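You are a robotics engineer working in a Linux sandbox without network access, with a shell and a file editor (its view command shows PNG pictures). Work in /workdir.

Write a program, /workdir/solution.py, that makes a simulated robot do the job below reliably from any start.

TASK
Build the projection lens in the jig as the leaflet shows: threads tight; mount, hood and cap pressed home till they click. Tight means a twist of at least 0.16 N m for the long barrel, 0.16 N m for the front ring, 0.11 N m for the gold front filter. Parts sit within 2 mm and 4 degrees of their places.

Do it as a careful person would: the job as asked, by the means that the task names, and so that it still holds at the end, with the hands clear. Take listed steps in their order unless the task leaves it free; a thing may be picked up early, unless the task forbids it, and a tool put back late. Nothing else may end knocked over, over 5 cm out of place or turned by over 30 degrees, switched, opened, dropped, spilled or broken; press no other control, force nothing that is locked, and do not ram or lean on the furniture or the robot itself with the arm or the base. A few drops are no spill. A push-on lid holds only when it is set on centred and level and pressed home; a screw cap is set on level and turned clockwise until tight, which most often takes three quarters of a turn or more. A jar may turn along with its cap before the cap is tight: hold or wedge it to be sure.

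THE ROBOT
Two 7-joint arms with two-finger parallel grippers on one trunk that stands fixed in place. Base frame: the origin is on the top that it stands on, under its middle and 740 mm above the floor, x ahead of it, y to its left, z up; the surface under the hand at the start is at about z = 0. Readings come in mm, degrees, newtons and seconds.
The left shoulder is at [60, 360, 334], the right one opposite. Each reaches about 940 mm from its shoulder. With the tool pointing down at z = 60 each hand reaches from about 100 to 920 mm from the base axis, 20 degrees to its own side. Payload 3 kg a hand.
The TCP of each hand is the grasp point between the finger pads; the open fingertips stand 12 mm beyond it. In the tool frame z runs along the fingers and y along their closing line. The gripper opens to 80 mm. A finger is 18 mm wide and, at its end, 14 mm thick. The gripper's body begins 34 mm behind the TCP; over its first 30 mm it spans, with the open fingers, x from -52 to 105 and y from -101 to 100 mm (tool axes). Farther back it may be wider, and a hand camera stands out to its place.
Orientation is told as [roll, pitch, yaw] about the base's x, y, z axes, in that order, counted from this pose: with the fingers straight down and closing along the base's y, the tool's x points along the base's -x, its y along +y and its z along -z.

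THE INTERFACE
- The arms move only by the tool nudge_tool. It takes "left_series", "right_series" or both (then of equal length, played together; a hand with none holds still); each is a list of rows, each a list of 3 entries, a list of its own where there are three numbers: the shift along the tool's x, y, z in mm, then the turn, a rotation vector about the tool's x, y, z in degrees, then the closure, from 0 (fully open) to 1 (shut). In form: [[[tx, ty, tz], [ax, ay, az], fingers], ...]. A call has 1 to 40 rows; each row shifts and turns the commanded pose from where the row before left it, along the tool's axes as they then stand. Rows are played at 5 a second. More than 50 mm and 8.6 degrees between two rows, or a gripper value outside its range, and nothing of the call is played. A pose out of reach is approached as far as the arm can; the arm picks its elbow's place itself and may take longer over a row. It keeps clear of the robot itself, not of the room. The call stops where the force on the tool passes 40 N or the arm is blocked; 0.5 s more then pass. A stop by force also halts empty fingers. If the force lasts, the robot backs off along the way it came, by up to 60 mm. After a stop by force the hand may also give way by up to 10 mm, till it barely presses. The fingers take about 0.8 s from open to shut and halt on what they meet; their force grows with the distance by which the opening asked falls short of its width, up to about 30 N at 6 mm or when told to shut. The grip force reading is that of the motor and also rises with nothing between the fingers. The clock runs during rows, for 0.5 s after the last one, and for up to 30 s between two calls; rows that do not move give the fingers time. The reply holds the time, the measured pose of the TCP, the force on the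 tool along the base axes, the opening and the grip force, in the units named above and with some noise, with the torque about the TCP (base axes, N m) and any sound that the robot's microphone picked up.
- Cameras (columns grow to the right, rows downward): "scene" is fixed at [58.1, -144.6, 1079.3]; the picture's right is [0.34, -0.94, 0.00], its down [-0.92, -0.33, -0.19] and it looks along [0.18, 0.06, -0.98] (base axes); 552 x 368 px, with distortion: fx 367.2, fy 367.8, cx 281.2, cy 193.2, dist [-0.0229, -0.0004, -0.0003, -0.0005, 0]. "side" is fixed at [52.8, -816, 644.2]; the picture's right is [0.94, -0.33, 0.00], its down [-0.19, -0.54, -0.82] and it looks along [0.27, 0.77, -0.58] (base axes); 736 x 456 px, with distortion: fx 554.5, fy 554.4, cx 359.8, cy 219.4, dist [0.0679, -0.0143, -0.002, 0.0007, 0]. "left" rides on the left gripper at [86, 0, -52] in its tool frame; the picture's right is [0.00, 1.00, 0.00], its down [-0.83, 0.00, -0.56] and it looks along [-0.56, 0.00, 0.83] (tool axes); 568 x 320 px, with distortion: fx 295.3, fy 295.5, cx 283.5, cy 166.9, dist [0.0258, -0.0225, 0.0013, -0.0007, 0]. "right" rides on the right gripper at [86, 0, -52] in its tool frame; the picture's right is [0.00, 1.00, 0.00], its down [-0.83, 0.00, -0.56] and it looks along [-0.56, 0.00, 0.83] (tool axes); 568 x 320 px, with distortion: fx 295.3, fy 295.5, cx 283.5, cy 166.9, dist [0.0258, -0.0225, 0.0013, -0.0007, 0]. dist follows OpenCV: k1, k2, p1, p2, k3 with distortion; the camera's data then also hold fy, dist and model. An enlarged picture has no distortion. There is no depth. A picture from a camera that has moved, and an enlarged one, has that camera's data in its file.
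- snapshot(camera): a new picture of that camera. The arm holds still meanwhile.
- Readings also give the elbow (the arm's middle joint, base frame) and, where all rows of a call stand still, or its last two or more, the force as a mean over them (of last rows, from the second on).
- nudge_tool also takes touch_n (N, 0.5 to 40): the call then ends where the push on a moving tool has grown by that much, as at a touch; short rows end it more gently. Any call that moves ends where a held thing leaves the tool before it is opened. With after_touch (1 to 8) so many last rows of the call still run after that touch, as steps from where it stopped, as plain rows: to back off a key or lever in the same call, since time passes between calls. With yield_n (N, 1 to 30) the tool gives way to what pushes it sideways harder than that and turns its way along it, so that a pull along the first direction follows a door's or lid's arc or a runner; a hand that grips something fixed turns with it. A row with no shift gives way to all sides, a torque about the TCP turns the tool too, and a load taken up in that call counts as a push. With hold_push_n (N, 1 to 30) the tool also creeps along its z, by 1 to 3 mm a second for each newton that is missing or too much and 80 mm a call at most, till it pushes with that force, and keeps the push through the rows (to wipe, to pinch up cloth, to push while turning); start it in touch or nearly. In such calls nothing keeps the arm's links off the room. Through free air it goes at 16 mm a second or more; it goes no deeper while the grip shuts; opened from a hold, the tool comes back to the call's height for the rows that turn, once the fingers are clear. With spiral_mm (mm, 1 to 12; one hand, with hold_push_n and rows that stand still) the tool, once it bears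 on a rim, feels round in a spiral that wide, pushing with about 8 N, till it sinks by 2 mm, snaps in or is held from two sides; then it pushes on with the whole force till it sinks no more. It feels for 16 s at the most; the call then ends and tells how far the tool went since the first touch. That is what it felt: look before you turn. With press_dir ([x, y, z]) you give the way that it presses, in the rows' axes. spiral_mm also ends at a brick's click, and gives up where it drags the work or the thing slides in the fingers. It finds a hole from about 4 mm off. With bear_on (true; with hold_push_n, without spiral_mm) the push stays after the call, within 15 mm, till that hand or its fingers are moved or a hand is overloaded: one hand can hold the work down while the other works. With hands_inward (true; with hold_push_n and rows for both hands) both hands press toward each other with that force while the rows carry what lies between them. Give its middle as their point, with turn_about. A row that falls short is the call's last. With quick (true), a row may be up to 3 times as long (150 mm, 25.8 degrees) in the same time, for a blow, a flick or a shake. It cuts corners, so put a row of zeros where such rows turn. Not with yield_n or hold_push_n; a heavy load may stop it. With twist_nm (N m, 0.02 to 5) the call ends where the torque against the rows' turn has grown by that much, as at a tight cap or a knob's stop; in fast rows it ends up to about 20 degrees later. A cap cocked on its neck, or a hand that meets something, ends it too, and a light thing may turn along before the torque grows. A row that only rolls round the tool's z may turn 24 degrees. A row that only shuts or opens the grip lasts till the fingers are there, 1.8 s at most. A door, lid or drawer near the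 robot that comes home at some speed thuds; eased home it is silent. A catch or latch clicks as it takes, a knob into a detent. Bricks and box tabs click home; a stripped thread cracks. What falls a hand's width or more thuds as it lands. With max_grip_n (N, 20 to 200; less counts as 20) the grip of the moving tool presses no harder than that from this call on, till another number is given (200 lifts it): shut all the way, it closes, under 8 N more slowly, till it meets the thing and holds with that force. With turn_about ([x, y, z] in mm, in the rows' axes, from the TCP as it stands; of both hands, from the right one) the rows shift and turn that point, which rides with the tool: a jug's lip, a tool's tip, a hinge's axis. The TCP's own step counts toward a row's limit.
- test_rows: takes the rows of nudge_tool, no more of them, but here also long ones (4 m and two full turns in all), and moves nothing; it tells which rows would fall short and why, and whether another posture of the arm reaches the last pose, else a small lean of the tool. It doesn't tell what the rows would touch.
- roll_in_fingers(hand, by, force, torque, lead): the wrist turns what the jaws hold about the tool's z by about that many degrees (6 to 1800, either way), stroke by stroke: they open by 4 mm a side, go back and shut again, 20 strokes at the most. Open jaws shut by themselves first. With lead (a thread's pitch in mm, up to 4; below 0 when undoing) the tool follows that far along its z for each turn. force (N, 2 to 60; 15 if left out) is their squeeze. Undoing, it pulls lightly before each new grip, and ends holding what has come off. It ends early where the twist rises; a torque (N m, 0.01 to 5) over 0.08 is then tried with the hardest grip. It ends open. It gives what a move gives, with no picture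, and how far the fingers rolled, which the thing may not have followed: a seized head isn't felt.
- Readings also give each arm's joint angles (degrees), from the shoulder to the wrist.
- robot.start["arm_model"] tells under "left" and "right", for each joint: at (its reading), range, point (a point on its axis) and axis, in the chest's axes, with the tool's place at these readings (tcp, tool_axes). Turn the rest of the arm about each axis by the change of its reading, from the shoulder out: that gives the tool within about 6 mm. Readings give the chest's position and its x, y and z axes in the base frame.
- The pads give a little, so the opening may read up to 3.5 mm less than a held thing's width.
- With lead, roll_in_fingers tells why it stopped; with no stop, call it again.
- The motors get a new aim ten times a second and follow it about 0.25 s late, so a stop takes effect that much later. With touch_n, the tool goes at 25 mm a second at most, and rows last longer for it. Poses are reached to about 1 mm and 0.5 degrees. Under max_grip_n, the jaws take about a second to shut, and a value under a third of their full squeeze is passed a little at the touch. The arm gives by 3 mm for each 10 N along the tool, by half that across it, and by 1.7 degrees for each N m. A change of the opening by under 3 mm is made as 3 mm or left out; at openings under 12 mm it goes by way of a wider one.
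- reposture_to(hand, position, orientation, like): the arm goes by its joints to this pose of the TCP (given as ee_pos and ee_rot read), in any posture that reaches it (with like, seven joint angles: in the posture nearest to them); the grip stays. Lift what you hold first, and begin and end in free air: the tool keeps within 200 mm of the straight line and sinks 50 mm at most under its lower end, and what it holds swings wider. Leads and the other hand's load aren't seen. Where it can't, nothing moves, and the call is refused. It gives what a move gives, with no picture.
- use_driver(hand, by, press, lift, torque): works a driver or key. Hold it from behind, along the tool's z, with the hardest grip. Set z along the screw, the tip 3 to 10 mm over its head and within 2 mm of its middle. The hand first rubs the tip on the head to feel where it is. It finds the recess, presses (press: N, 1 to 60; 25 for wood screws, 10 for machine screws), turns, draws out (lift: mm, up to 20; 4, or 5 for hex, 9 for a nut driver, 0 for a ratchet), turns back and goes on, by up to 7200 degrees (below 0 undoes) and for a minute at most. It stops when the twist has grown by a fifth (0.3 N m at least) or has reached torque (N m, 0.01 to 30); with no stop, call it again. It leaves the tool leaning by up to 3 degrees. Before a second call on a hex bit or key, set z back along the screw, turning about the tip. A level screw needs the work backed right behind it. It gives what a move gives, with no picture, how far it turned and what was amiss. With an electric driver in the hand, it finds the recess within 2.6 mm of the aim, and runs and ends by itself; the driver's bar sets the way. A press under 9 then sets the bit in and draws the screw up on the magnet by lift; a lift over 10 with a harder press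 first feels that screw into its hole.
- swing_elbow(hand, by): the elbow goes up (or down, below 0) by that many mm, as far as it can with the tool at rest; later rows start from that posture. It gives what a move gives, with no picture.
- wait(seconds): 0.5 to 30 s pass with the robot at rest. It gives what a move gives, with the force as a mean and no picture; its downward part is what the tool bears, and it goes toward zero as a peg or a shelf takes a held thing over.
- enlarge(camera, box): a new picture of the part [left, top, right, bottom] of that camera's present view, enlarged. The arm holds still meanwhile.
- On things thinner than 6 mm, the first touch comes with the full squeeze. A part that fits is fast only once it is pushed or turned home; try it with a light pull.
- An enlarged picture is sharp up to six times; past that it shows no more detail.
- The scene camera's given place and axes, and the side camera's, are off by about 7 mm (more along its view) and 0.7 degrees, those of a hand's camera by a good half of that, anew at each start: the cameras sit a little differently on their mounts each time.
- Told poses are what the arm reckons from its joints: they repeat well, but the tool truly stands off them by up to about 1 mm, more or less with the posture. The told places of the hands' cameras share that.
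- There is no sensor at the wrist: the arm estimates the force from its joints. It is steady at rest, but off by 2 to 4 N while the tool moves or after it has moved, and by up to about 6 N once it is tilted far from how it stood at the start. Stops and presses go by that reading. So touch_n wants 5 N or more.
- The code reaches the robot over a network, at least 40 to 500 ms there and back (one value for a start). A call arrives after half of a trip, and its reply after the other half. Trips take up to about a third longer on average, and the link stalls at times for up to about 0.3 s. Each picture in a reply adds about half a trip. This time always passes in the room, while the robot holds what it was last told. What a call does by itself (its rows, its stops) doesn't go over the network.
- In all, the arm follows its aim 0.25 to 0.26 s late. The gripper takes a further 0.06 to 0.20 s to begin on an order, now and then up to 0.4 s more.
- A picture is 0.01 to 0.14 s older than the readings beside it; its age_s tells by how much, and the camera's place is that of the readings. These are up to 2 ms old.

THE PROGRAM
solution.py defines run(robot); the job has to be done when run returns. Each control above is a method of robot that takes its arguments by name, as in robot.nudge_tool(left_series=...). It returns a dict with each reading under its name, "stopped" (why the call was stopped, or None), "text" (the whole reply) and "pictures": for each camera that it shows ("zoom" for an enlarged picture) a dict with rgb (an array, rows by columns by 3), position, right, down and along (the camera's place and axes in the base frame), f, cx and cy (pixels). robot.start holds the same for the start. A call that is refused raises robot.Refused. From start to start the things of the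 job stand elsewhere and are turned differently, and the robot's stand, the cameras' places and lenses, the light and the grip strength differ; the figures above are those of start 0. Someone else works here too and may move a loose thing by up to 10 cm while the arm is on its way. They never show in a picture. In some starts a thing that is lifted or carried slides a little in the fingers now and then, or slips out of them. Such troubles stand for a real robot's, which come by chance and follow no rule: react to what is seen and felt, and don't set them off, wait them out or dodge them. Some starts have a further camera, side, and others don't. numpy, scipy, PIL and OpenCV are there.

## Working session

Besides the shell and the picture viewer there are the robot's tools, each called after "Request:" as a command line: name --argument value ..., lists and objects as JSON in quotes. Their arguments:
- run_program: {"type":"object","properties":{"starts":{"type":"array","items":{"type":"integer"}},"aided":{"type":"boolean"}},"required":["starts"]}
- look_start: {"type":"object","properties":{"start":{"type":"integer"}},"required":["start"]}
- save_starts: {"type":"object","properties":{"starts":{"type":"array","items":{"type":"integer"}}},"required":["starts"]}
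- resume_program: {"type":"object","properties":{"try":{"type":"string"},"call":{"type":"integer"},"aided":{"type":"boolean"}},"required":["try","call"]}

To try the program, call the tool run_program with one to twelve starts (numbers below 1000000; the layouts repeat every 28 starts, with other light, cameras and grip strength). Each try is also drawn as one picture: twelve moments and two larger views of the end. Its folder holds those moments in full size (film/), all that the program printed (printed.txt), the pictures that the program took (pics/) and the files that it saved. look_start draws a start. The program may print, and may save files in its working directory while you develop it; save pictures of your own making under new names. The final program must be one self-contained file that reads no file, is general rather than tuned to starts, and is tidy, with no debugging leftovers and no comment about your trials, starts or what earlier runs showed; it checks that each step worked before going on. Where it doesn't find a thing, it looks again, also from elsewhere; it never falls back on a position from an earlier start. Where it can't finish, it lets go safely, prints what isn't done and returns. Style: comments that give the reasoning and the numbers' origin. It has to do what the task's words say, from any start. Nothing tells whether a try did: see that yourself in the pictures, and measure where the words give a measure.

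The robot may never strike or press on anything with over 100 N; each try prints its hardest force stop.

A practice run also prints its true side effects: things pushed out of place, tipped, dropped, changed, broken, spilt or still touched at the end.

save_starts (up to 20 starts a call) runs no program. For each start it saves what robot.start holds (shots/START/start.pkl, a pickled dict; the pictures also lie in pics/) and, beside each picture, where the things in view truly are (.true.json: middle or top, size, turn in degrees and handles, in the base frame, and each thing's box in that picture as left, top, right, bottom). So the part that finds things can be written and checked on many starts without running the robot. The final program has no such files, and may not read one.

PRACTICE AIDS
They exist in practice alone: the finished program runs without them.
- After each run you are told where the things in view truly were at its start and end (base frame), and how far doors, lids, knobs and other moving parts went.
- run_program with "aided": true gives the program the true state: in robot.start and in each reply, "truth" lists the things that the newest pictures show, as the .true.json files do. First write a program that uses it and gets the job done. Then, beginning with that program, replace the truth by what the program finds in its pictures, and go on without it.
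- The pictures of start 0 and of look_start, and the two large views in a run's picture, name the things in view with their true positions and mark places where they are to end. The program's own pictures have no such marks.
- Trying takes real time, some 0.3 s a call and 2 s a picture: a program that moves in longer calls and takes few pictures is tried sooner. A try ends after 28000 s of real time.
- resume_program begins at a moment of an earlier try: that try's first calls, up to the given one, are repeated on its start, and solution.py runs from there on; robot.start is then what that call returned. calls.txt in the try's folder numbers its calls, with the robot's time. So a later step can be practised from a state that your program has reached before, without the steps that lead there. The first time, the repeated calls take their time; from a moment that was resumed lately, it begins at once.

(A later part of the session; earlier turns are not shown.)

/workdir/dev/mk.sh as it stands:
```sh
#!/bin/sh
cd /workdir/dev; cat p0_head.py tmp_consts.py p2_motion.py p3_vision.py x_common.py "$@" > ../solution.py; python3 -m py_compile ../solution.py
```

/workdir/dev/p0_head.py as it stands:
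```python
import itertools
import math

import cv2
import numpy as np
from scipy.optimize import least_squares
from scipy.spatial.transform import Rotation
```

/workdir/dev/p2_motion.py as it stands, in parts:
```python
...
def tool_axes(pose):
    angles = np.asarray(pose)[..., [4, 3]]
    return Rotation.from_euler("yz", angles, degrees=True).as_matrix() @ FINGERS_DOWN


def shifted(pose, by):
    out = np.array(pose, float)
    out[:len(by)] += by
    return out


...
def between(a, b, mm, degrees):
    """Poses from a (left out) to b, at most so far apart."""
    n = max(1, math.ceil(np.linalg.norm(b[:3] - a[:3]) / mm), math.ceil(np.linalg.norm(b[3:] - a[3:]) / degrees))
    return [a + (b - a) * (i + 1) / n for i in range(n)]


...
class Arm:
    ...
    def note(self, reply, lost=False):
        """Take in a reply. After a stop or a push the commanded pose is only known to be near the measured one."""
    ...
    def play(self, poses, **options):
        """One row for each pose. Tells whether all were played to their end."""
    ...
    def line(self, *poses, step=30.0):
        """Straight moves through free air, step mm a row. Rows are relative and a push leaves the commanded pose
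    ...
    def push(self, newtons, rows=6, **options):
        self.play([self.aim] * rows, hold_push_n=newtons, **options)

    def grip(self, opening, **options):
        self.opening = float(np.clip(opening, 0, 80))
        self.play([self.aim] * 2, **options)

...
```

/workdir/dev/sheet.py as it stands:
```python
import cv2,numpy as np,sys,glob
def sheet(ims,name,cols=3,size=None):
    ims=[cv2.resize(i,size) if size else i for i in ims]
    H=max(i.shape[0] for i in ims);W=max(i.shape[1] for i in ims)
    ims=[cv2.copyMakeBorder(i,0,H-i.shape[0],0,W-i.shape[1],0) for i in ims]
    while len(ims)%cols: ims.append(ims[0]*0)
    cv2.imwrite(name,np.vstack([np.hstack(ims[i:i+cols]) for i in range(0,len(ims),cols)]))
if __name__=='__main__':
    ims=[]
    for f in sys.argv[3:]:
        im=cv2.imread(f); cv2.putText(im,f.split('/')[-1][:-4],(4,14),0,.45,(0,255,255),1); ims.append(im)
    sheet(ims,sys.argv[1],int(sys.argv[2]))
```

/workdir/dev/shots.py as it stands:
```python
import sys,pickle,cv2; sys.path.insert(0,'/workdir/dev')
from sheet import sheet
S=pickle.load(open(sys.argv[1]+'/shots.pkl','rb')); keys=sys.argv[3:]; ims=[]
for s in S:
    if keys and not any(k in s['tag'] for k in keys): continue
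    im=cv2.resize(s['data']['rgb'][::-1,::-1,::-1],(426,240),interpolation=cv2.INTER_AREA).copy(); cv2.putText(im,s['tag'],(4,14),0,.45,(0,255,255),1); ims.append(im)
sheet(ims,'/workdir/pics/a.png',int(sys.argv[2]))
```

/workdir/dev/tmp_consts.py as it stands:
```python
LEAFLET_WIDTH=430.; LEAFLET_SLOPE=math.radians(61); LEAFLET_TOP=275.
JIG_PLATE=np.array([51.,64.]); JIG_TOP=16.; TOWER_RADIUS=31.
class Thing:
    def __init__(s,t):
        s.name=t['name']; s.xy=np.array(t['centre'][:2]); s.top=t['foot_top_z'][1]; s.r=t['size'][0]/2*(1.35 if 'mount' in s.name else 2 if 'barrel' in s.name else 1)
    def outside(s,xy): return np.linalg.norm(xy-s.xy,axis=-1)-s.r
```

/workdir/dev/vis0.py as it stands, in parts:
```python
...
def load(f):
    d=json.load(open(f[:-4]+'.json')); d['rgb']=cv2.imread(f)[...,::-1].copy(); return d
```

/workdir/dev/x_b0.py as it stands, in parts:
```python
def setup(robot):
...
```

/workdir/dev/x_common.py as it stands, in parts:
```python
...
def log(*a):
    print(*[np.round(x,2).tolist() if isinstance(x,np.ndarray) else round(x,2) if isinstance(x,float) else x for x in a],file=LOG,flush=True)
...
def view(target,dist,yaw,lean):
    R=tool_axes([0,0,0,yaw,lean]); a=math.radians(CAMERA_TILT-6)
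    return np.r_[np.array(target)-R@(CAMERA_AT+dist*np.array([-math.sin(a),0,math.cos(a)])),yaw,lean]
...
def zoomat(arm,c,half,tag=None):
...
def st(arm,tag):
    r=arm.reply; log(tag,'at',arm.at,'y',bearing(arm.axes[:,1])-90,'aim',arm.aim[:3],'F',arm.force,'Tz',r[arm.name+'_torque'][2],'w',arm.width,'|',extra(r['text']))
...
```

Request:
resume_program --try "014_start33" --call 203

```text
start 33: the program ran to its end; ended at 267 s after 11 calls; force stops 0; side effects: pl barrel is still touched; picture: runs/016_start33/film.png
truly, at the start (base frame, mm): gold lens cell middle [229.0, -87.0, 8.0], turned -90.0 degrees; spacer ring middle [562.0, 160.0, 7.0], turned 148.0 degrees; red lens cell middle [430.0, 59.0, 8.0], turned 163.0 degrees; aperture stop middle [375.0, -4.0, 7.0], turned 90.0 degrees; green lens cell middle [523.0, 35.0, 8.0], turned 75.0 degrees; spacer ring middle [349.0, 310.0, 7.0], turned -61.0 degrees; blue lens cell middle [191.0, -150.0, 8.0], turned -160.0 degrees; aperture ring middle [520.0, -321.0, 8.0], turned 0.0 degrees; orange trim ring middle [269.0, -203.0, 6.0], turned -150.0 degrees; ribbed focus ring middle [503.0, -149.0, 22.0], turned -88.0 degrees; square lens mount middle [314.0, 176.0, 10.0], turned -9.0 degrees; long barrel middle [550.0, -536.0, 25.0], turned -131.0 degrees; front ring middle [451.0, -503.0, 10.0], turned -92.0 degrees; gold front filter middle [285.0, -371.0, 7.0], turned -166.0 degrees; lens hood middle [432.0, -339.0, 14.0], turned 39.0 degrees; white lens cap middle [328.0, -467.0, 8.0], turned -133.0 degrees
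truly, at the end (base frame, mm): gold lens cell middle [390.0, -120.0, 34.0], turned -97.0 degrees; spacer ring middle [390.0, -119.0, 45.0], turned -102.0 degrees; red lens cell middle [390.0, -119.0, 56.0], turned 164.0 degrees; aperture stop middle [389.0, -119.0, 67.0], turned 107.0 degrees; green lens cell middle [389.0, -119.0, 77.0], turned 159.0 degrees; spacer ring middle [389.0, -119.0, 88.0], turned -78.0 degrees; blue lens cell middle [389.0, -120.0, 99.0], turned -168.0 degrees; aperture ring middle [520.0, -321.0, 8.0], turned 0.0 degrees; orange trim ring middle [269.0, -203.0, 6.0], turned -150.0 degrees; ribbed focus ring middle [503.0, -149.0, 22.0], turned -88.0 degrees; square lens mount middle [390.0, -120.0, 20.0], turned 0.0 degrees; long barrel middle [378.0, -90.0, 191.0], turned -72.0 degrees; front ring middle [451.0, -503.0, 10.0], turned -92.0 degrees; gold front filter middle [285.0, -371.0, 7.0], turned -166.0 degrees; lens hood middle [432.0, -339.0, 14.0], turned 39.0 degrees; white lens cap middle [328.0, -467.0, 8.0], turned -133.0 degrees
```

```bash
cd /workdir && D=$(ls -d runs/* | tail -1); cut -c1-400 $D/log.txt; python3 - <<E
import sys,pickle,cv2,numpy as np; sys.path.insert(0,'dev')
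from sheet import sheet
S=pickle.load(open('$D/shots.pkl','rb'))
sheet([cv2.resize((255*(s['data']['rgb'][::-1,::-1,::-1]/255.)**.6).astype(np.uint8),None,fx=1.5,fy=1.5,interpolation=cv2.INTER_CUBIC) for s in S],'pics/a.png',2)
E
```

```text
[338.09, 18.12, 231.97, -70.0, -42.0] True
```

View /workdir/pics/a.png

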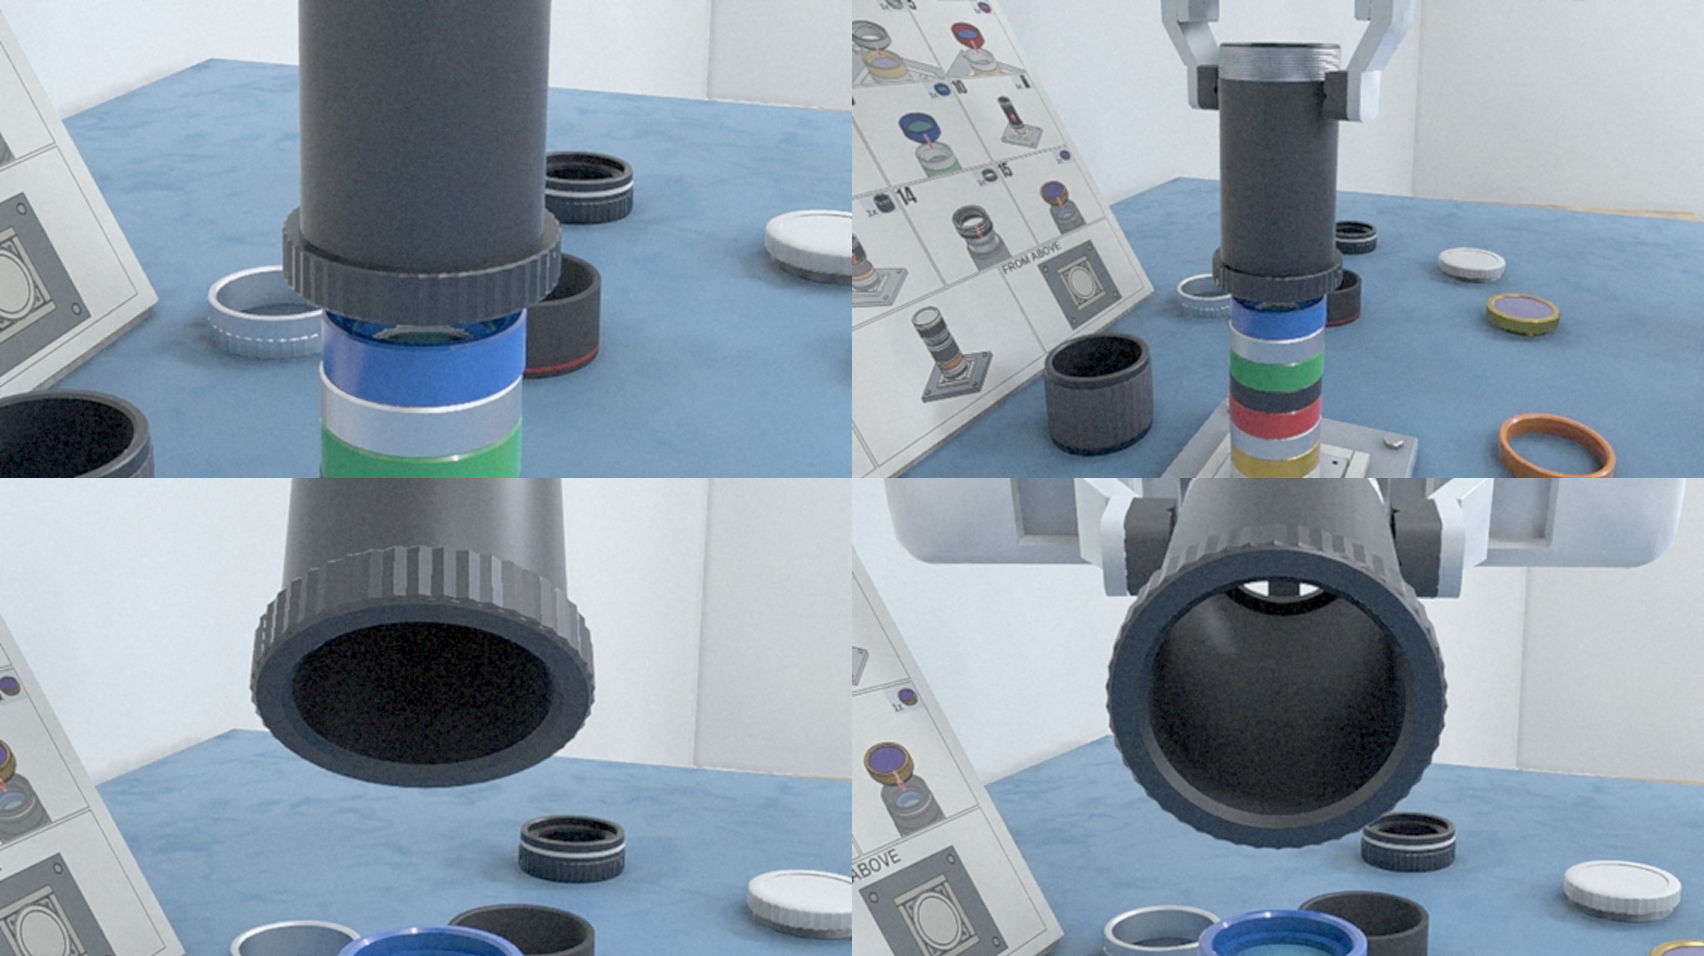

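```bash
cd /workdir && cat > dev/x_f.py <<'E'
def run(robot):
    setup(robot); a.opening=0
    c0=np.array([387.3,-119.2])
    for i in range(4): a.line(np.r_[c0,196+(i%2)*3,80,0])
    def trial(off,twist):
        c=c0+off
        a.line(np.r_[c,197,80,0]); a.line(np.r_[c,192,80,0]); p0=a.at.copy()
        ok=a.play(between(a.aim,np.r_[c,160,80+twist,0],2.,8.),touch_n=5)
        log('off',off,'twist',twist,'ok',ok,'from',p0[:2]-c0,'at',a.at-np.r_[c0,0],'F',a.force)
        a.line(np.r_[a.aim[:2],198,a.aim[3:]],step=4)
        p=zoomat(a,[*J,100],40,'after %s %d'%(off,twist)); b=[t for t in p.truth if 'blue' in t['name']]; log('   ',[(t['centre'],t['tilt']) for t in b])
    for off in ((0,0),(.8,0),(-.8,0),(0,.8),(0,-.8),(0,-1.6),(-1.6,0),(0,1.6),(1.6,0)): trial(np.array(off),0)
E
dev/mk.sh x_b0.py x_f.py
```

```text
(no output)
```

Request:
resume_program --try "014_start33" --call 203 --aided true

```text
start 33: the program ran to its end; ended at 327 s after 49 calls; force stops 0; side effects: pl barrel is still touched; picture: runs/017_start33/film.png
truly, at the start (base frame, mm): gold lens cell middle [229.0, -87.0, 8.0], turned -90.0 degrees; spacer ring middle [562.0, 160.0, 7.0], turned 148.0 degrees; red lens cell middle [430.0, 59.0, 8.0], turned 163.0 degrees; aperture stop middle [375.0, -4.0, 7.0], turned 90.0 degrees; green lens cell middle [523.0, 35.0, 8.0], turned 75.0 degrees; spacer ring middle [349.0, 310.0, 7.0], turned -61.0 degrees; blue lens cell middle [191.0, -150.0, 8.0], turned -160.0 degrees; aperture ring middle [520.0, -321.0, 8.0], turned 0.0 degrees; orange trim ring middle [269.0, -203.0, 6.0], turned -150.0 degrees; ribbed focus ring middle [503.0, -149.0, 22.0], turned -88.0 degrees; square lens mount middle [314.0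, 176.0, 10.0], turned -9.0 degrees; long barrel middle [550.0, -536.0, 25.0], turned -131.0 degrees; front ring middle [451.0, -503.0, 10.0], turned -92.0 degrees; gold front filter middle [285.0, -371.0, 7.0], turned -166.0 degrees; lens hood middle [432.0, -339.0, 14.0], turned 39.0 degrees; white lens cap middle [328.0, -467.0, 8.0], turned -133.0 degrees
truly, at the end (base frame, mm): gold lens cell middle [390.0, -120.0, 34.0], turned -97.0 degrees; spacer ring middle [389.0, -120.0, 45.0], turned -103.0 degrees; red lens cell middle [389.0, -120.0, 56.0], turned 164.0 degrees; aperture stop middle [388.0, -120.0, 67.0], turned 107.0 degrees; green lens cell middle [389.0, -119.0, 77.0], turned 159.0 degrees; spacer ring middle [389.0, -119.0, 88.0], turned -77.0 degrees; blue lens cell middle [389.0, -118.0, 99.0], turned -174.0 degrees; aperture ring middle [520.0, -321.0, 8.0], turned 0.0 degrees; orange trim ring middle [269.0, -203.0, 6.0], turned -150.0 degrees; ribbed focus ring middle [503.0, -149.0, 22.0], turned -88.0 degrees; square lens mount middle [390.0, -120.0, 20.0], turned 0.0 degrees; long barrel middle [390.0, -121.0, 165.0], turned -101.0 degrees; front ring middle [451.0, -503.0, 10.0], turned -92.0 degrees; gold front filter middle [285.0, -371.0, 7.0], turned -166.0 degrees; lens hood middle [432.0, -339.0, 14.0], turned 39.0 degrees; white lens cap middle [328.0, -467.0, 8.0], turned -133.0 degrees
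```

```bash
cd /workdir && D=$(ls -d runs/* | tail -1); cut -c1-400 $D/log.txt
```

```text
off [0, 0] twist 0 ok False from [0.3, 0.3] at [0.4, -0.5, 183.0] F [1.3, 0.4, -1.8]
    [([389.0, -120.0, 99.0], 0)]
off [0.8, 0.0] twist 0 ok True from [0.6, 0.2] at [0.3, 0.2, 159.4] F [-0.2, 0.6, 0.3]
    [([388.0, -121.0, 133.0], 1)]
off [-0.8, 0.0] twist 0 ok False from [-1.3, 0.1] at [-1.2, -0.3, 165.5] F [0.7, 2.4, -1.3]
    [([387.0, -121.0, 132.0], 1)]
off [0.0, 0.8] twist 0 ok False from [0.8, 0.4] at [0.0, 0.4, 164.5] F [-0.8, 2.1, -2.8]
    [([389.0, -121.0, 100.0], 0)]
off [0.0, -0.8] twist 0 ok True from [-0.6, -0.7] at [-0.3, -0.9, 159.4] F [-0.4, 1.3, -0.5]
    [([389.0, -121.0, 99.0], 0)]
off [0.0, -1.6] twist 0 ok False from [-0.6, -1.5] at [-0.3, -2.0, 173.6] F [0.4, 1.9, -2.5]
    [([388.0, -122.0, 99.0], 0)]
off [-1.6, 0.0] twist 0 ok True from [-0.8, 0.4] at [-0.7, -0.1, 159.6] F [0.9, 2.4, -0.3]
    [([387.0, -120.0, 99.0], 0)]
off [0.0, 1.6] twist 0 ok True from [0.4, 2.1] at [-0.2, 1.3, 159.5] F [-0.3, 2.6, -0.2]
    [([389.0, -118.0, 99.0], 0)]
off [1.6, 0.0] twist 0 ok False from [2.2, -0.4] at [2.1, 0.4, 188.0] F [0.8, 0.8, 1.5]
    [([389.0, -118.0, 99.0], 0)]
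```

```bash
cd /workdir && cat > dev/x_f.py <<'E'
def run(robot):
    setup(robot); a.opening=0
    L.line(np.array([400,350,350,-60,-20.]))
    c=np.array([388,-119,95.]); g=view(c,260,-80,-48); L.line(shifted(g,[0,0,100])); L.line(g)
    c0=np.array([387.3,-119.2])
    for i in range(4): a.line(np.r_[c0,196+(i%2)*3,80,0])
    zoomat(L,c,32,'start'); zoomat(a,[*J,105],40,'own')
    for z in np.arange(190,95,-2.5):
        a.play([np.r_[c0,z,80,0]]*3); 
        tl=Rotation.from_matrix(a.axes@tool_axes([0,0,0,80,0]).T).as_rotvec(degrees=True)
        log(z,'at',a.at-np.r_[c0,0],'tilt',tl[:2],'F',a.force,a.reply['right_torque'])
        if z in (185,180,175,170,160): zoomat(L,c,32,'z %d'%z)
        if a.force[2]>12: break
    zoomat(L,[388,-119,a.at[2]-80],32,'end')
E
dev/mk.sh x_b0.py x_f.py
```

```text
(no output)
```

Request:
resume_program --try "014_start33" --call 203 --aided true

```text
start 33: the program ran to its end; ended at 276 s after 21 calls; force stops 0; side effects: pl barrel is still touched; picture: runs/018_start33/film.png
truly, at the start (base frame, mm): gold lens cell middle [229.0, -87.0, 8.0], turned -90.0 degrees; spacer ring middle [562.0, 160.0, 7.0], turned 148.0 degrees; red lens cell middle [430.0, 59.0, 8.0], turned 163.0 degrees; aperture stop middle [375.0, -4.0, 7.0], turned 90.0 degrees; green lens cell middle [523.0, 35.0, 8.0], turned 75.0 degrees; spacer ring middle [349.0, 310.0, 7.0], turned -61.0 degrees; blue lens cell middle [191.0, -150.0, 8.0], turned -160.0 degrees; aperture ring middle [520.0, -321.0, 8.0], turned 0.0 degrees; orange trim ring middle [269.0, -203.0, 6.0], turned -150.0 degrees; ribbed focus ring middle [503.0, -149.0, 22.0], turned -88.0 degrees; square lens mount middle [314.0, 176.0, 10.0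], turned -9.0 degrees; long barrel middle [550.0, -536.0, 25.0], turned -131.0 degrees; front ring middle [451.0, -503.0, 10.0], turned -92.0 degrees; gold front filter middle [285.0, -371.0, 7.0], turned -166.0 degrees; lens hood middle [432.0, -339.0, 14.0], turned 39.0 degrees; white lens cap middle [328.0, -467.0, 8.0], turned -133.0 degrees
truly, at the end (base frame, mm): gold lens cell middle [390.0, -119.0, 37.0], turned -97.0 degrees; spacer ring middle [390.0, -116.0, 47.0], turned -102.0 degrees; red lens cell middle [391.0, -114.0, 58.0], turned 165.0 degrees; aperture stop middle [390.0, -112.0, 69.0], turned 108.0 degrees; green lens cell middle [390.0, -111.0, 80.0], turned 160.0 degrees; spacer ring middle [391.0, -109.0, 91.0], turned -77.0 degrees; blue lens cell middle [391.0, -108.0, 101.0], turned -167.0 degrees; aperture ring middle [520.0, -321.0, 8.0], turned 0.0 degrees; orange trim ring middle [269.0, -203.0, 6.0], turned -150.0 degrees; ribbed focus ring middle [503.0, -149.0, 22.0], turned -88.0 degrees; square lens mount middle [390.0, -120.0, 20.0], turned 0.0 degrees; long barrel middle [390.0, -114.0, 147.0], turned -100.0 degrees; front ring middle [451.0, -503.0, 10.0], turned -92.0 degrees; gold front filter middle [285.0, -371.0, 7.0], turned -166.0 degrees; lens hood middle [432.0, -339.0, 14.0], turned 39.0 degrees; white lens cap middle [328.0, -467.0, 8.0], turned -133.0 degrees
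```

```bash
cd /workdir && D=$(ls -d runs/* | tail -1); cut -c1-400 $D/log.txt; tail -1 $D/calls.txt;  python3 dev/shots.py $D 4
```

```text
190.0 at [-0.4, 0.6, 190.1] tilt [-0.31, -0.05] F [0.1, 2.2, -2.0] [-0.23, 0.12, 0.06]
187.5 at [0.5, 0.9, 187.8] tilt [-0.31, -0.05] F [0.5, 2.1, -2.0] [-0.08, 0.12, 0.08]
185.0 at [0.7, 0.0, 185.3] tilt [-0.31, -0.05] F [-1.3, 2.0, -2.4] [-0.09, -0.15, 0.08]
182.5 at [1.2, 0.6, 185.2] tilt [0.21, 0.06] F [-0.9, 1.6, 4.9] [0.0, 0.08, -0.02]
180.0 at [1.3, 0.6, 184.9] tilt [0.43, 0.13] F [-0.5, 0.9, 9.9] [0.13, 0.24, -0.01]
177.5 at [1.4, 1.2, 181.1] tilt [0.53, 0.11] F [0.1, 4.5, 7.2] [0.0, 0.25, 0.1]
175.0 at [0.8, 1.5, 179.4] tilt [0.33, 0.15] F [-0.5, 1.1, 9.5] [0.08, 0.28, 0.14]
172.5 at [1.3, 1.7, 179.2] tilt [0.23, 0.16] F [-1.0, -0.4, 17.0] [-0.04, 0.36, 0.14]
224 276.2 s enlarge
```

View /workdir/pics/a.png

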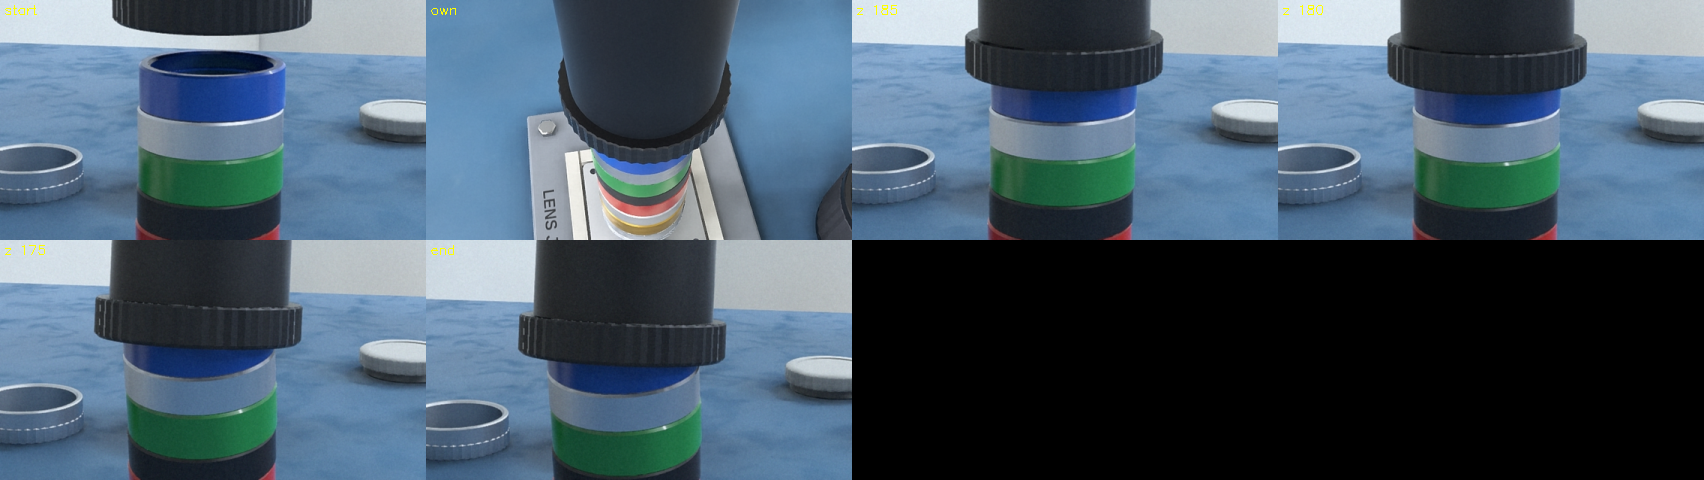

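```bash
cd /workdir && cat > dev/x_f.py <<'E'
def run(robot):
    setup(robot); a.opening=0
    c0=np.array([387.5,-119.8])
    for i in range(4): a.line(np.r_[c0,196+(i%2)*3,80,0])
    def screwy(c,z0,z1,dz):
        zs=np.arange(z0,z1,dz*np.sign(z1-z0)); return [np.r_[c,z,80+8*(abs((i+6)%24-12)-6),0] for i,z in enumerate(zs)]
    def trial(off):
        c=c0+off
        a.line(np.r_[c,197,80,0]); a.line(np.r_[c,191,80,0]); p0=a.at.copy()
        ok=a.play(screwy(c,190,160,1.),touch_n=5)
        log('off',off,'ok',ok,'from',p0[:2]-c0,'at',a.at-np.r_[c0,0],'F',a.force)
        a.line(np.r_[a.aim[:3],80,0]); a.play(screwy(a.aim[:2],a.aim[2],196,1.5))
        p=zoomat(a,[*J,100],40); b=[t for t in p.truth if 'blue' in t['name'] or 'barrel' in t['name']]; log('   ',[(t['centre'],t['tilt']) for t in b])
    for off in ((0,1.2),(0,-.5),(1.2,0),(-.5,0),(0,1.5),(0,-1.),(-1.2,0),(1.,0),(0,1.),(0,-1.5),(0,1.5),(0,0)): trial(np.array(off))
E
dev/mk.sh x_b0.py x_f.py
```

```text
(no output)
```

Request:
resume_program --try "014_start33" --call 203 --aided true

```text
start 33: the program ran to its end; ended at 446 s after 76 calls; force stops 0; side effects: pl barrel is still touched; picture: runs/019_start33/film.png
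truly, at the start (base frame, mm): gold lens cell middle [229.0, -87.0, 8.0], turned -90.0 degrees; spacer ring middle [562.0, 160.0, 7.0], turned 148.0 degrees; red lens cell middle [430.0, 59.0, 8.0], turned 163.0 degrees; aperture stop middle [375.0, -4.0, 7.0], turned 90.0 degrees; green lens cell middle [523.0, 35.0, 8.0], turned 75.0 degrees; spacer ring middle [349.0, 310.0, 7.0], turned -61.0 degrees; blue lens cell middle [191.0, -150.0, 8.0], turned -160.0 degrees; aperture ring middle [520.0, -321.0, 8.0], turned 0.0 degrees; orange trim ring middle [269.0, -203.0, 6.0], turned -150.0 degrees; ribbed focus ring middle [503.0, -149.0, 22.0], turned -88.0 degrees; square lens mount middle [314.0, 176.0, 10.0], turned -9.0 degrees; long barrel middle [550.0, -536.0, 25.0], turned -131.0 degrees; front ring middle [451.0, -503.0, 10.0], turned -92.0 degrees; gold front filter middle [285.0, -371.0, 7.0], turned -166.0 degrees; lens hood middle [432.0, -339.0, 14.0], turned 39.0 degrees; white lens cap middle [328.0, -467.0, 8.0], turned -133.0 degrees
truly, at the end (base frame, mm): gold lens cell middle [390.0, -120.0, 34.0], turned -99.0 degrees; spacer ring middle [389.0, -120.0, 45.0], turned -105.0 degrees; red lens cell middle [389.0, -121.0, 56.0], turned 161.0 degrees; aperture stop middle [389.0, -121.0, 67.0], turned 101.0 degrees; green lens cell middle [389.0, -121.0, 77.0], turned 157.0 degrees; spacer ring middle [389.0, -120.0, 88.0], turned -91.0 degrees; blue lens cell middle [389.0, -120.0, 99.0], turned 178.0 degrees; aperture ring middle [520.0, -321.0, 8.0], turned 0.0 degrees; orange trim ring middle [269.0, -203.0, 6.0], turned -150.0 degrees; ribbed focus ring middle [503.0, -149.0, 22.0], turned -88.0 degrees; square lens mount middle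 [390.0, -120.0, 20.0], turned 0.0 degrees; long barrel middle [388.0, -120.0, 163.0], turned -92.0 degrees; front ring middle [451.0, -503.0, 10.0], turned -92.0 degrees; gold front filter middle [285.0, -371.0, 7.0], turned -166.0 degrees; lens hood middle [432.0, -339.0, 14.0], turned 39.0 degrees; white lens cap middle [328.0, -467.0, 8.0], turned -133.0 degrees
```

```bash
cd /workdir && D=$(ls -d runs/* | tail -1); cut -c1-400 $D/log.txt
```

```text
off [0.0, 1.2] ok True from [-0.4, 1.6] at [0.2, 1.0, 161.1] F [1.4, 1.8, 0.0]
    [([389.0, -120.0, 99.0], 0), ([389.0, -120.0, 162.0], 0)]
off [0.0, -0.5] ok True from [0.6, 0.0] at [-0.4, -0.3, 161.4] F [-0.1, 2.2, -2.2]
    [([388.0, -121.0, 99.0], 0), ([388.0, -121.0, 163.0], 0)]
off [1.2, 0.0] ok True from [0.9, -0.2] at [1.6, 0.1, 161.1] F [1.6, 0.8, -0.7]
    [([390.0, -121.0, 99.0], 0), ([390.0, -120.0, 163.0], 0)]
off [-0.5, 0.0] ok True from [-0.5, 0.3] at [-0.5, -0.3, 160.9] F [1.5, 2.2, -1.9]
    [([388.0, -121.0, 99.0], 0), ([388.0, -120.0, 163.0], 0)]
off [0.0, 1.5] ok True from [0.3, 1.6] at [0.4, 1.7, 160.6] F [-0.3, 1.9, -1.0]
    [([389.0, -120.0, 99.0], 0), ([388.0, -120.0, 163.0], 0)]
off [0.0, -1.0] ok True from [0.5, -0.5] at [-0.2, -1.0, 161.4] F [2.5, 1.1, -1.1]
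    [([388.0, -122.0, 99.0], 0), ([388.0, -122.0, 163.0], 0)]
off [-1.2, 0.0] ok True from [-1.6, -0.2] at [-1.2, 0.4, 160.8] F [1.9, 2.8, -1.0]
    [([388.0, -121.0, 99.0], 0), ([387.0, -121.0, 163.0], 0)]
off [1.0, 0.0] ok True from [1.1, -0.4] at [0.9, -0.2, 161.1] F [2.0, 1.6, 0.2]
    [([389.0, -121.0, 99.0], 0), ([389.0, -121.0, 163.0], 0)]
off [0.0, 1.0] ok True from [0.1, 1.3] at [-0.4, 1.1, 161.2] F [1.4, 2.4, 0.2]
    [([388.0, -120.0, 99.0], 0), ([388.0, -119.0, 163.0], 0)]
off [0.0, -1.5] ok True from [-0.1, -0.9] at [-0.1, -1.7, 161.3] F [0.9, 3.0, -0.2]
    [([389.0, -122.0, 99.0], 0), ([388.0, -122.0, 163.0], 1)]
off [0.0, 1.5] ok False from [0.2, 1.6] at [0.3, 1.0, 187.9] F [-0.7, 3.4, -0.7]
    [([388.0, -121.0, 99.0], 0), ([388.0, -120.0, 163.0], 1)]
off [0, 0] ok True from [-0.4, 0.5] at [-0.1, 0.2, 160.9] F [0.0, 2.5, -0.1]
    [([389.0, -120.0, 99.0], 0), ([388.0, -120.0, 163.0], 0)]
```

```bash
cd /workdir
cat > dev/x_f.py <<'E'
def screwy(c,z0,z1,dz,yaw=80):
    zs=np.arange(z0,z1,dz*np.sign(z1-z0)); return [np.r_[c,z,yaw+8*(abs((i+6)%24-12)-6),0] for i,z in enumerate(zs)]
def run(robot):
    setup(robot); a.opening=0
    L.line(np.array([400,350,350,-60,-20.]))
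    c=np.array([388,-119,30.]); g=view(c,300,-80,-35); L.line(shifted(g,[0,0,100])); L.line(g)
    c0=np.array([387.5,-119.8])
    for i in range(2): a.line(np.r_[c0,196+(i%2)*3,80,0])
    a.line(np.r_[c0,191,80,0])
    ok=a.play(screwy(c0,190,170,1.)+screwy(J,169,90,1.5)[::1],touch_n=5); st(a,'down'); zoomat(L,c,36,'down')
    a.line(np.r_[a.aim[:3],200,0]); st(a,'unwound')
    a.push(5); st(a,'push')
    for i in range(10):
        ok=a.play([shifted(a.aim,[0,0,0,-8*(k+1)]) for k in range(4)]+[shifted(a.aim,[0,0,0,-32])]*3,hold_push_n=5,twist_nm=.15); st(a,'turn')
        if not ok: break
    zoomat(L,c,36,'turned')
E
dev/mk.sh x_b0.py x_f.py
```

```text
(no output)
```

Request:
resume_program --try "014_start33" --call 203 --aided true

```text
start 33: the program crashed; ended at 264 s after 7 calls; force stops 0; side effects: pl barrel is still touched; picture: runs/020_start33/film.png
truly, at the start (base frame, mm): gold lens cell middle [229.0, -87.0, 8.0], turned -90.0 degrees; spacer ring middle [562.0, 160.0, 7.0], turned 148.0 degrees; red lens cell middle [430.0, 59.0, 8.0], turned 163.0 degrees; aperture stop middle [375.0, -4.0, 7.0], turned 90.0 degrees; green lens cell middle [523.0, 35.0, 8.0], turned 75.0 degrees; spacer ring middle [349.0, 310.0, 7.0], turned -61.0 degrees; blue lens cell middle [191.0, -150.0, 8.0], turned -160.0 degrees; aperture ring middle [520.0, -321.0, 8.0], turned 0.0 degrees; orange trim ring middle [269.0, -203.0, 6.0], turned -150.0 degrees; ribbed focus ring middle [503.0, -149.0, 22.0], turned -88.0 degrees; square lens mount middle [314.0, 176.0, 10.0], turned -9.0 degrees; long barrel middle [550.0, -536.0, 25.0], turned -131.0 degrees; front ring middle [451.0, -503.0, 10.0], turned -92.0 degrees; gold front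 filter middle [285.0, -371.0, 7.0], turned -166.0 degrees; lens hood middle [432.0, -339.0, 14.0], turned 39.0 degrees; white lens cap middle [328.0, -467.0, 8.0], turned -133.0 degrees
truly, at the end (base frame, mm): gold lens cell middle [390.0, -120.0, 34.0], turned -97.0 degrees; spacer ring middle [390.0, -119.0, 45.0], turned -102.0 degrees; red lens cell middle [390.0, -119.0, 56.0], turned 164.0 degrees; aperture stop middle [389.0, -119.0, 67.0], turned 107.0 degrees; green lens cell middle [389.0, -119.0, 77.0], turned 159.0 degrees; spacer ring middle [389.0, -119.0, 88.0], turned -78.0 degrees; blue lens cell middle [389.0, -120.0, 99.0], turned -168.0 degrees; aperture ring middle [520.0, -321.0, 8.0], turned 0.0 degrees; orange trim ring middle [269.0, -203.0, 6.0], turned -150.0 degrees; ribbed focus ring middle [503.0, -149.0, 22.0], turned -88.0 degrees; square lens mount middle [390.0, -120.0, 20.0], turned 0.0 degrees; long barrel middle [388.0, -122.0, 159.0], turned -101.0 degrees; front ring middle [451.0, -503.0, 10.0], turned -92.0 degrees; gold front filter middle [285.0, -371.0, 7.0], turned -166.0 degrees; lens hood middle [432.0, -339.0, 14.0], turned 39.0 degrees; white lens cap middle [328.0, -467.0, 8.0], turned -133.0 degrees
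Traceback (most recent call last):
  File "solution.py", line 422, in run
    ok=a.play(screwy(c0,190,170,1.)+screwy(J,169,90,1.5)[::1],touch_n=5); st(a,'down'); zoomat(L,c,36,'down')
  File "solution.py", line 192, in play
    reply = self.robot.nudge_tool(**{self.name + "_series": self.rows(part)}, **options)
Refused: row 21 steps farther than a row can; nothing moved
```

```bash
cd /workdir && D=$(ls -d runs/* | tail -1); cut -c1-300 $D/log.txt; tail -1 $D/calls.txt; python3 dev/shots.py $D 4
```

```text
209 263.4 s nudge_toolTraceback (most recent call last):
  File "/workdir/dev/shots.py", line 3, in <module>
    S=pickle.load(open(sys.argv[1]+'/shots.pkl','rb')); keys=sys.argv[3:]; ims=[]
                  ~~~~^^^^^^^^^^^^^^^^^^^^^^^^^^^^^^^
FileNotFoundError: [Errno 2] No such file or directory: 'runs/020_start33/shots.pkl'
```

```bash
cd /workdir && python3 - <<'E'
s=open('dev/x_f.py').read()
s=s.replace('''def screwy(c,z0,z1,dz,yaw=80):
    zs=np.arange(z0,z1,dz*np.sign(z1-z0)); return [np.r_[c,z,yaw+8*(abs((i+6)%24-12)-6),0] for i,z in enumerate(zs)]''','''def wig(points,yaw=80): return [np.r_[p,yaw+8*(abs((i+7)%24-12)-6),0] for i,p in enumerate(points)]
def col(c,z0,z1,dz): return [np.r_[c,z] for z in np.arange(z0,z1,dz*np.sign(z1-z0))]''')
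s=s.replace("screwy(c0,190,170,1.)+screwy(J,169,90,1.5)[::1]","wig(col(c0,190,170,1.)+col(J,170,90,1.5))")
open('dev/x_f.py','w').write(s)
E
dev/mk.sh x_b0.py x_f.py
```

```text
(no output)
```

Request:
resume_program --try "014_start33" --call 203 --aided true

```text
start 33: the program ran to its end; ended at 285 s after 13 calls; force stops 0; side effects: pl barrel is still touched; picture: runs/021_start33/film.png
truly, at the start (base frame, mm): gold lens cell middle [229.0, -87.0, 8.0], turned -90.0 degrees; spacer ring middle [562.0, 160.0, 7.0], turned 148.0 degrees; red lens cell middle [430.0, 59.0, 8.0], turned 163.0 degrees; aperture stop middle [375.0, -4.0, 7.0], turned 90.0 degrees; green lens cell middle [523.0, 35.0, 8.0], turned 75.0 degrees; spacer ring middle [349.0, 310.0, 7.0], turned -61.0 degrees; blue lens cell middle [191.0, -150.0, 8.0], turned -160.0 degrees; aperture ring middle [520.0, -321.0, 8.0], turned 0.0 degrees; orange trim ring middle [269.0, -203.0, 6.0], turned -150.0 degrees; ribbed focus ring middle [503.0, -149.0, 22.0], turned -88.0 degrees; square lens mount middle [314.0, 176.0, 10.0], turned -9.0 degrees; long barrel middle [550.0, -536.0, 25.0], turned -131.0 degrees; front ring middle [451.0, -503.0, 10.0], turned -92.0 degrees; gold front filter middle [285.0, -371.0, 7.0], turned -166.0 degrees; lens hood middle [432.0, -339.0, 14.0], turned 39.0 degrees; white lens cap middle [328.0, -467.0, 8.0], turned -133.0 degrees
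truly, at the end (base frame, mm): gold lens cell middle [390.0, -120.0, 34.0], turned -100.0 degrees; spacer ring middle [390.0, -120.0, 45.0], turned -104.0 degrees; red lens cell middle [390.0, -120.0, 56.0], turned 164.0 degrees; aperture stop middle [390.0, -120.0, 66.0], turned 107.0 degrees; green lens cell middle [390.0, -120.0, 77.0], turned 157.0 degrees; spacer ring middle [390.0, -120.0, 88.0], turned -80.0 degrees; blue lens cell middle [390.0, -120.0, 99.0], turned -170.0 degrees; aperture ring middle [520.0, -321.0, 8.0], turned 0.0 degrees; orange trim ring middle [269.0, -203.0, 6.0], turned -150.0 degrees; ribbed focus ring middle [503.0, -149.0, 22.0], turned -88.0 degrees; square lens mount middle [390.0, -120.0, 20.0], turned 1.0 degrees; long barrel middle [390.0, -120.0, 68.0], turned -63.0 degrees; front ring middle [451.0, -503.0, 10.0], turned -92.0 degrees; gold front filter middle [285.0, -371.0, 7.0], turned -166.0 degrees; lens hood middle [432.0, -339.0, 14.0], turned 39.0 degrees; white lens cap middle [328.0, -467.0, 8.0], turned -133.0 degrees
```

```bash
cd /workdir && D=$(ls -d runs/* | tail -1); cut -c1-300 $D/log.txt; tail -1 $D/calls.txt; python3 dev/shots.py $D 4
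```

```text
down at [389.3, -119.2, 101.0] y -239.4 aim [389.3, -119.2, 101.0] F [-0.6, 1.5, 0.8] Tz 0.11 w 47.0 | stopped in row 29 (right hand): TOUCH
unwound at [389.7, -119.2, 103.8] y -159.9 aim [389.7, -119.2, 103.8] F [-1.3, 1.3, 8.4] Tz -0.29 w 46.7 | heard: pop
push at [389.7, -119.2, 103.8] y -159.8 aim [389.7, -119.2, 103.8] F [-0.9, 2.3, 4.4] Tz -0.26 w 46.7 | 
turn at [389.7, -119.1, 103.8] y -168.3 aim [389.7, -119.1, 103.8] F [-0.7, 1.5, 2.3] Tz -0.15 w 46.7 | stopped in row 3 (right hand): the torque grew by the amount asked; the commanded pose is now the measured one
216 285.2 s enlarge
```

```bash
cd /workdir && python3 - <<'E'
import pickle
S=pickle.load(open('runs/021_start33/shots.pkl','rb'))
for s in S:
    print(s['tag'],[(t['name'][:6],t['centre'],t['yaw'],t['tilt']) for t in s['truth'] if 'barrel' in t['name'] or 'mount' in t['name']])
E
tail -8 runs/021_start33/calls.txt
cat > dev/x_g.py <<'E'
def tr(arm,*names):
    p=zoomat(arm,[*J,50],60); return [(t['name'][:8],t['centre'][2],t['yaw'],t['tilt']) for t in p.truth if any(n in t['name'] for n in names)]
def run(robot):
    setup(robot); a.opening=0; st(a,'start')
    a.push(4); st(a,'push')
    for i in range(10):
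        ok=a.play([shifted(a.aim,[0,0,0,-5*(k+1)]) for k in range(4)]+[shifted(a.aim,[0,0,0,-20])]*3,hold_push_n=4,twist_nm=.25); st(a,'turn'); log('    ',tr(L,'barrel','mount'))
        if not ok: break
E
dev/mk.sh x_b0.py x_g.py
```

```text
down [('square', [390.0, -120.0, 20.0], 0.0, 0), ('long b', [390.0, -120.0, 68.0], -60.0, 0)]
turned [('square', [390.0, -120.0, 20.0], 1.0, 0), ('long b', [390.0, -120.0, 68.0], -63.0, 0)]
209 263.4 s nudge_tool
210 272.1 s nudge_tool
211 278.6 s nudge_tool
212 278.7 s enlarge
213 282.0 s nudge_tool
214 283.9 s nudge_tool
215 285.1 s nudge_tool
216 285.2 s enlarge
```

View /workdir/pics/a.png

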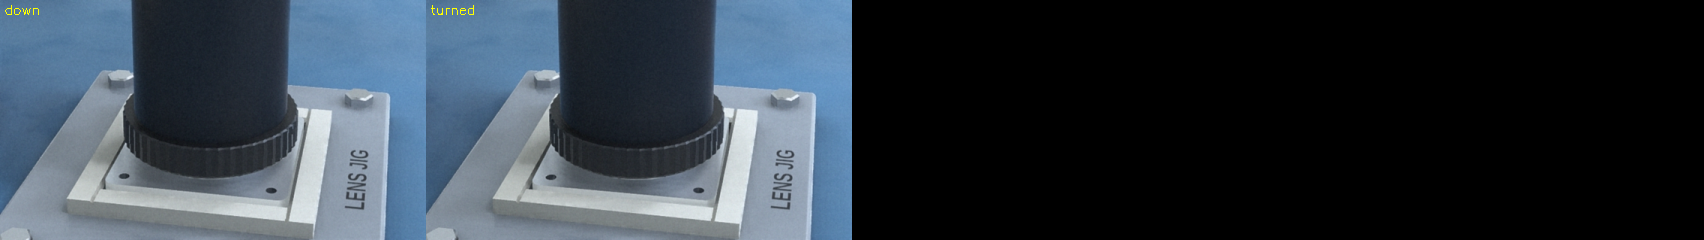

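Request:
resume_program --try "021_start33" --call 212 --aided true

```text
start 33: the program ran to its end; ended at 290 s after 9 calls; force stops 0; side effects: pl barrel is still touched; picture: runs/022_start33/film.png
truly, at the start (base frame, mm): gold lens cell middle [229.0, -87.0, 8.0], turned -90.0 degrees; spacer ring middle [562.0, 160.0, 7.0], turned 148.0 degrees; red lens cell middle [430.0, 59.0, 8.0], turned 163.0 degrees; aperture stop middle [375.0, -4.0, 7.0], turned 90.0 degrees; green lens cell middle [523.0, 35.0, 8.0], turned 75.0 degrees; spacer ring middle [349.0, 310.0, 7.0], turned -61.0 degrees; blue lens cell middle [191.0, -150.0, 8.0], turned -160.0 degrees; aperture ring middle [520.0, -321.0, 8.0], turned 0.0 degrees; orange trim ring middle [269.0, -203.0, 6.0], turned -150.0 degrees; ribbed focus ring middle [503.0, -149.0, 22.0], turned -88.0 degrees; square lens mount middle [314.0, 176.0, 10.0], turned -9.0 degrees; long barrel middle [550.0, -536.0, 25.0], turned -131.0 degrees; front ring middle [451.0, -503.0, 10.0], turned -92.0 degrees; gold front filter middle [285.0, -371.0, 7.0], turned -166.0 degrees; lens hood middle [432.0, -339.0, 14.0], turned 39.0 degrees; white lens cap middle [328.0, -467.0, 8.0], turned -133.0 degrees
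truly, at the end (base frame, mm): gold lens cell middle [390.0, -120.0, 34.0], turned -98.0 degrees; spacer ring middle [390.0, -120.0, 45.0], turned -104.0 degrees; red lens cell middle [390.0, -120.0, 56.0], turned 163.0 degrees; aperture stop middle [390.0, -120.0, 66.0], turned 106.0 degrees; green lens cell middle [390.0, -120.0, 77.0], turned 156.0 degrees; spacer ring middle [390.0, -120.0, 88.0], turned -82.0 degrees; blue lens cell middle [390.0, -120.0, 99.0], turned -172.0 degrees; aperture ring middle [520.0, -321.0, 8.0], turned 0.0 degrees; orange trim ring middle [269.0, -203.0, 6.0], turned -150.0 degrees; ribbed focus ring middle [503.0, -149.0, 22.0], turned -88.0 degrees; square lens mount middle [390.0, -120.0, 20.0], turned -1.0 degrees; long barrel middle [390.0, -120.0, 68.0], turned -128.0 degrees; front ring middle [451.0, -503.0, 10.0], turned -92.0 degrees; gold front filter middle [285.0, -371.0, 7.0], turned -166.0 degrees; lens hood middle [432.0, -339.0, 14.0], turned 39.0 degrees; white lens cap middle [328.0, -467.0, 8.0], turned -133.0 degrees
```

```bash
cd /workdir && D=$(ls -d runs/* | tail -1); cut -c1-300 $D/log.txt; tail -1 $D/calls.txt
```

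```text
start at [389.3, -119.4, 101.2] y -239.4 aim [389.3, -119.4, 101.2] F [-0.7, 1.6, 0.7] Tz 0.1 w 47.0 | 4.48 times; it has an f, cx and cy of its own
push at [389.4, -119.3, 101.2] y -239.4 aim [389.4, -119.3, 101.2] F [-2.2, 0.2, 4.1] Tz 0.06 w 47.0 | 
turn at [389.5, -119.3, 101.2] y -259.3 aim [389.5, -119.3, 101.2] F [-2.4, 1.6, 4.3] Tz -0.02 w 47.0 | 
     [('square l', 20.0, 0.0, 0), ('long bar', 68.0, -80.0, 0)]
turn at [389.5, -119.3, 101.0] y 80.8 aim [389.5, -119.3, 101.0] F [-1.4, 1.4, 4.7] Tz 0.0 w 47.0 | heard: pop
     [('square l', 20.0, -1.0, 0), ('long bar', 68.0, -100.0, 0)]
turn at [389.6, -119.4, 100.9] y 60.7 aim [389.6, -119.4, 100.9] F [-0.6, 1.5, -0.2] Tz -0.05 w 47.0 | 
     [('square l', 20.0, -1.0, 0), ('long bar', 68.0, -120.0, 0)]
turn at [389.6, -119.4, 100.9] y 52.2 aim [389.6, -119.4, 100.9] F [0.6, 1.2, 0.7] Tz -0.04 w 47.0 | stopped in row 3 (right hand): the torque grew by the amount asked; the commanded pose is now the measured one
     [('square l', 20.0, -1.0, 0), ('long bar', 68.0, -128.0, 0)]
221 289.7 s enlarge
```

```bash
cd /workdir && cat > dev/x_g.py <<'E'
def tr(arm,*names):
    p=zoomat(arm,[*J,25],36,'t'); return [(t['name'][:8],t['centre'][2],t['yaw'],t['tilt']) for t in p.truth if any(n in t['name'] for n in names)]
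def run(robot):
    setup(robot); a.opening=0; st(a,'start')
    a.grip(56); st(a,'open'); log('    ',tr(L,'barrel','mount'))
    for i in range(8):
        r=a.note(robot.roll_in_fingers(hand='right',by=120,force=15,torque=.2,lead=1.5),lost=True); st(a,'roll'); log('    ',tr(L,'barrel','mount'))
        if i==0: log(r['text'][-900:]); log([k for k in r])
E
dev/mk.sh x_b0.py x_g.py
```

```text
(no output)
```

Request:
resume_program --try "021_start33" --call 212 --aided true

```text
start 33: the program ran to its end; ended at 390 s after 18 calls; force stops 0; side effects: none; picture: runs/023_start33/film.png
truly, at the start (base frame, mm): gold lens cell middle [229.0, -87.0, 8.0], turned -90.0 degrees; spacer ring middle [562.0, 160.0, 7.0], turned 148.0 degrees; red lens cell middle [430.0, 59.0, 8.0], turned 163.0 degrees; aperture stop middle [375.0, -4.0, 7.0], turned 90.0 degrees; green lens cell middle [523.0, 35.0, 8.0], turned 75.0 degrees; spacer ring middle [349.0, 310.0, 7.0], turned -61.0 degrees; blue lens cell middle [191.0, -150.0, 8.0], turned -160.0 degrees; aperture ring middle [520.0, -321.0, 8.0], turned 0.0 degrees; orange trim ring middle [269.0, -203.0, 6.0], turned -150.0 degrees; ribbed focus ring middle [503.0, -149.0, 22.0], turned -88.0 degrees; square lens mount middle [314.0, 176.0, 10.0], turned -9.0 degrees; long barrel middle [550.0, -536.0, 25.0], turned -131.0 degrees; front ring middle [451.0, -503.0, 10.0], turned -92.0 degrees; gold front filter middle [285.0, -371.0, 7.0], turned -166.0 degrees; lens hood middle [432.0, -339.0, 14.0], turned 39.0 degrees; white lens cap middle [328.0, -467.0, 8.0], turned -133.0 degrees
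truly, at the end (base frame, mm): blue lens cell middle [390.0, -120.0, 99.0], turned -172.0 degrees; aperture ring middle [520.0, -321.0, 8.0], turned 0.0 degrees; orange trim ring middle [269.0, -203.0, 6.0], turned -150.0 degrees; ribbed focus ring middle [503.0, -149.0, 22.0], turned -88.0 degrees; square lens mount middle [390.0, -120.0, 20.0], turned -1.0 degrees; long barrel middle [390.0, -120.0, 65.0], turned 119.0 degrees; front ring middle [451.0, -503.0, 10.0], turned -92.0 degrees; gold front filter middle [285.0, -371.0, 7.0], turned -166.0 degrees; lens hood middle [432.0, -339.0, 14.0], turned 39.0 degrees; white lens cap middle [328.0, -467.0, 8.0], turned -133.0 degrees; lens leaflet middle [667.0, -108.0, 133.0], turned -90.0 degrees
```

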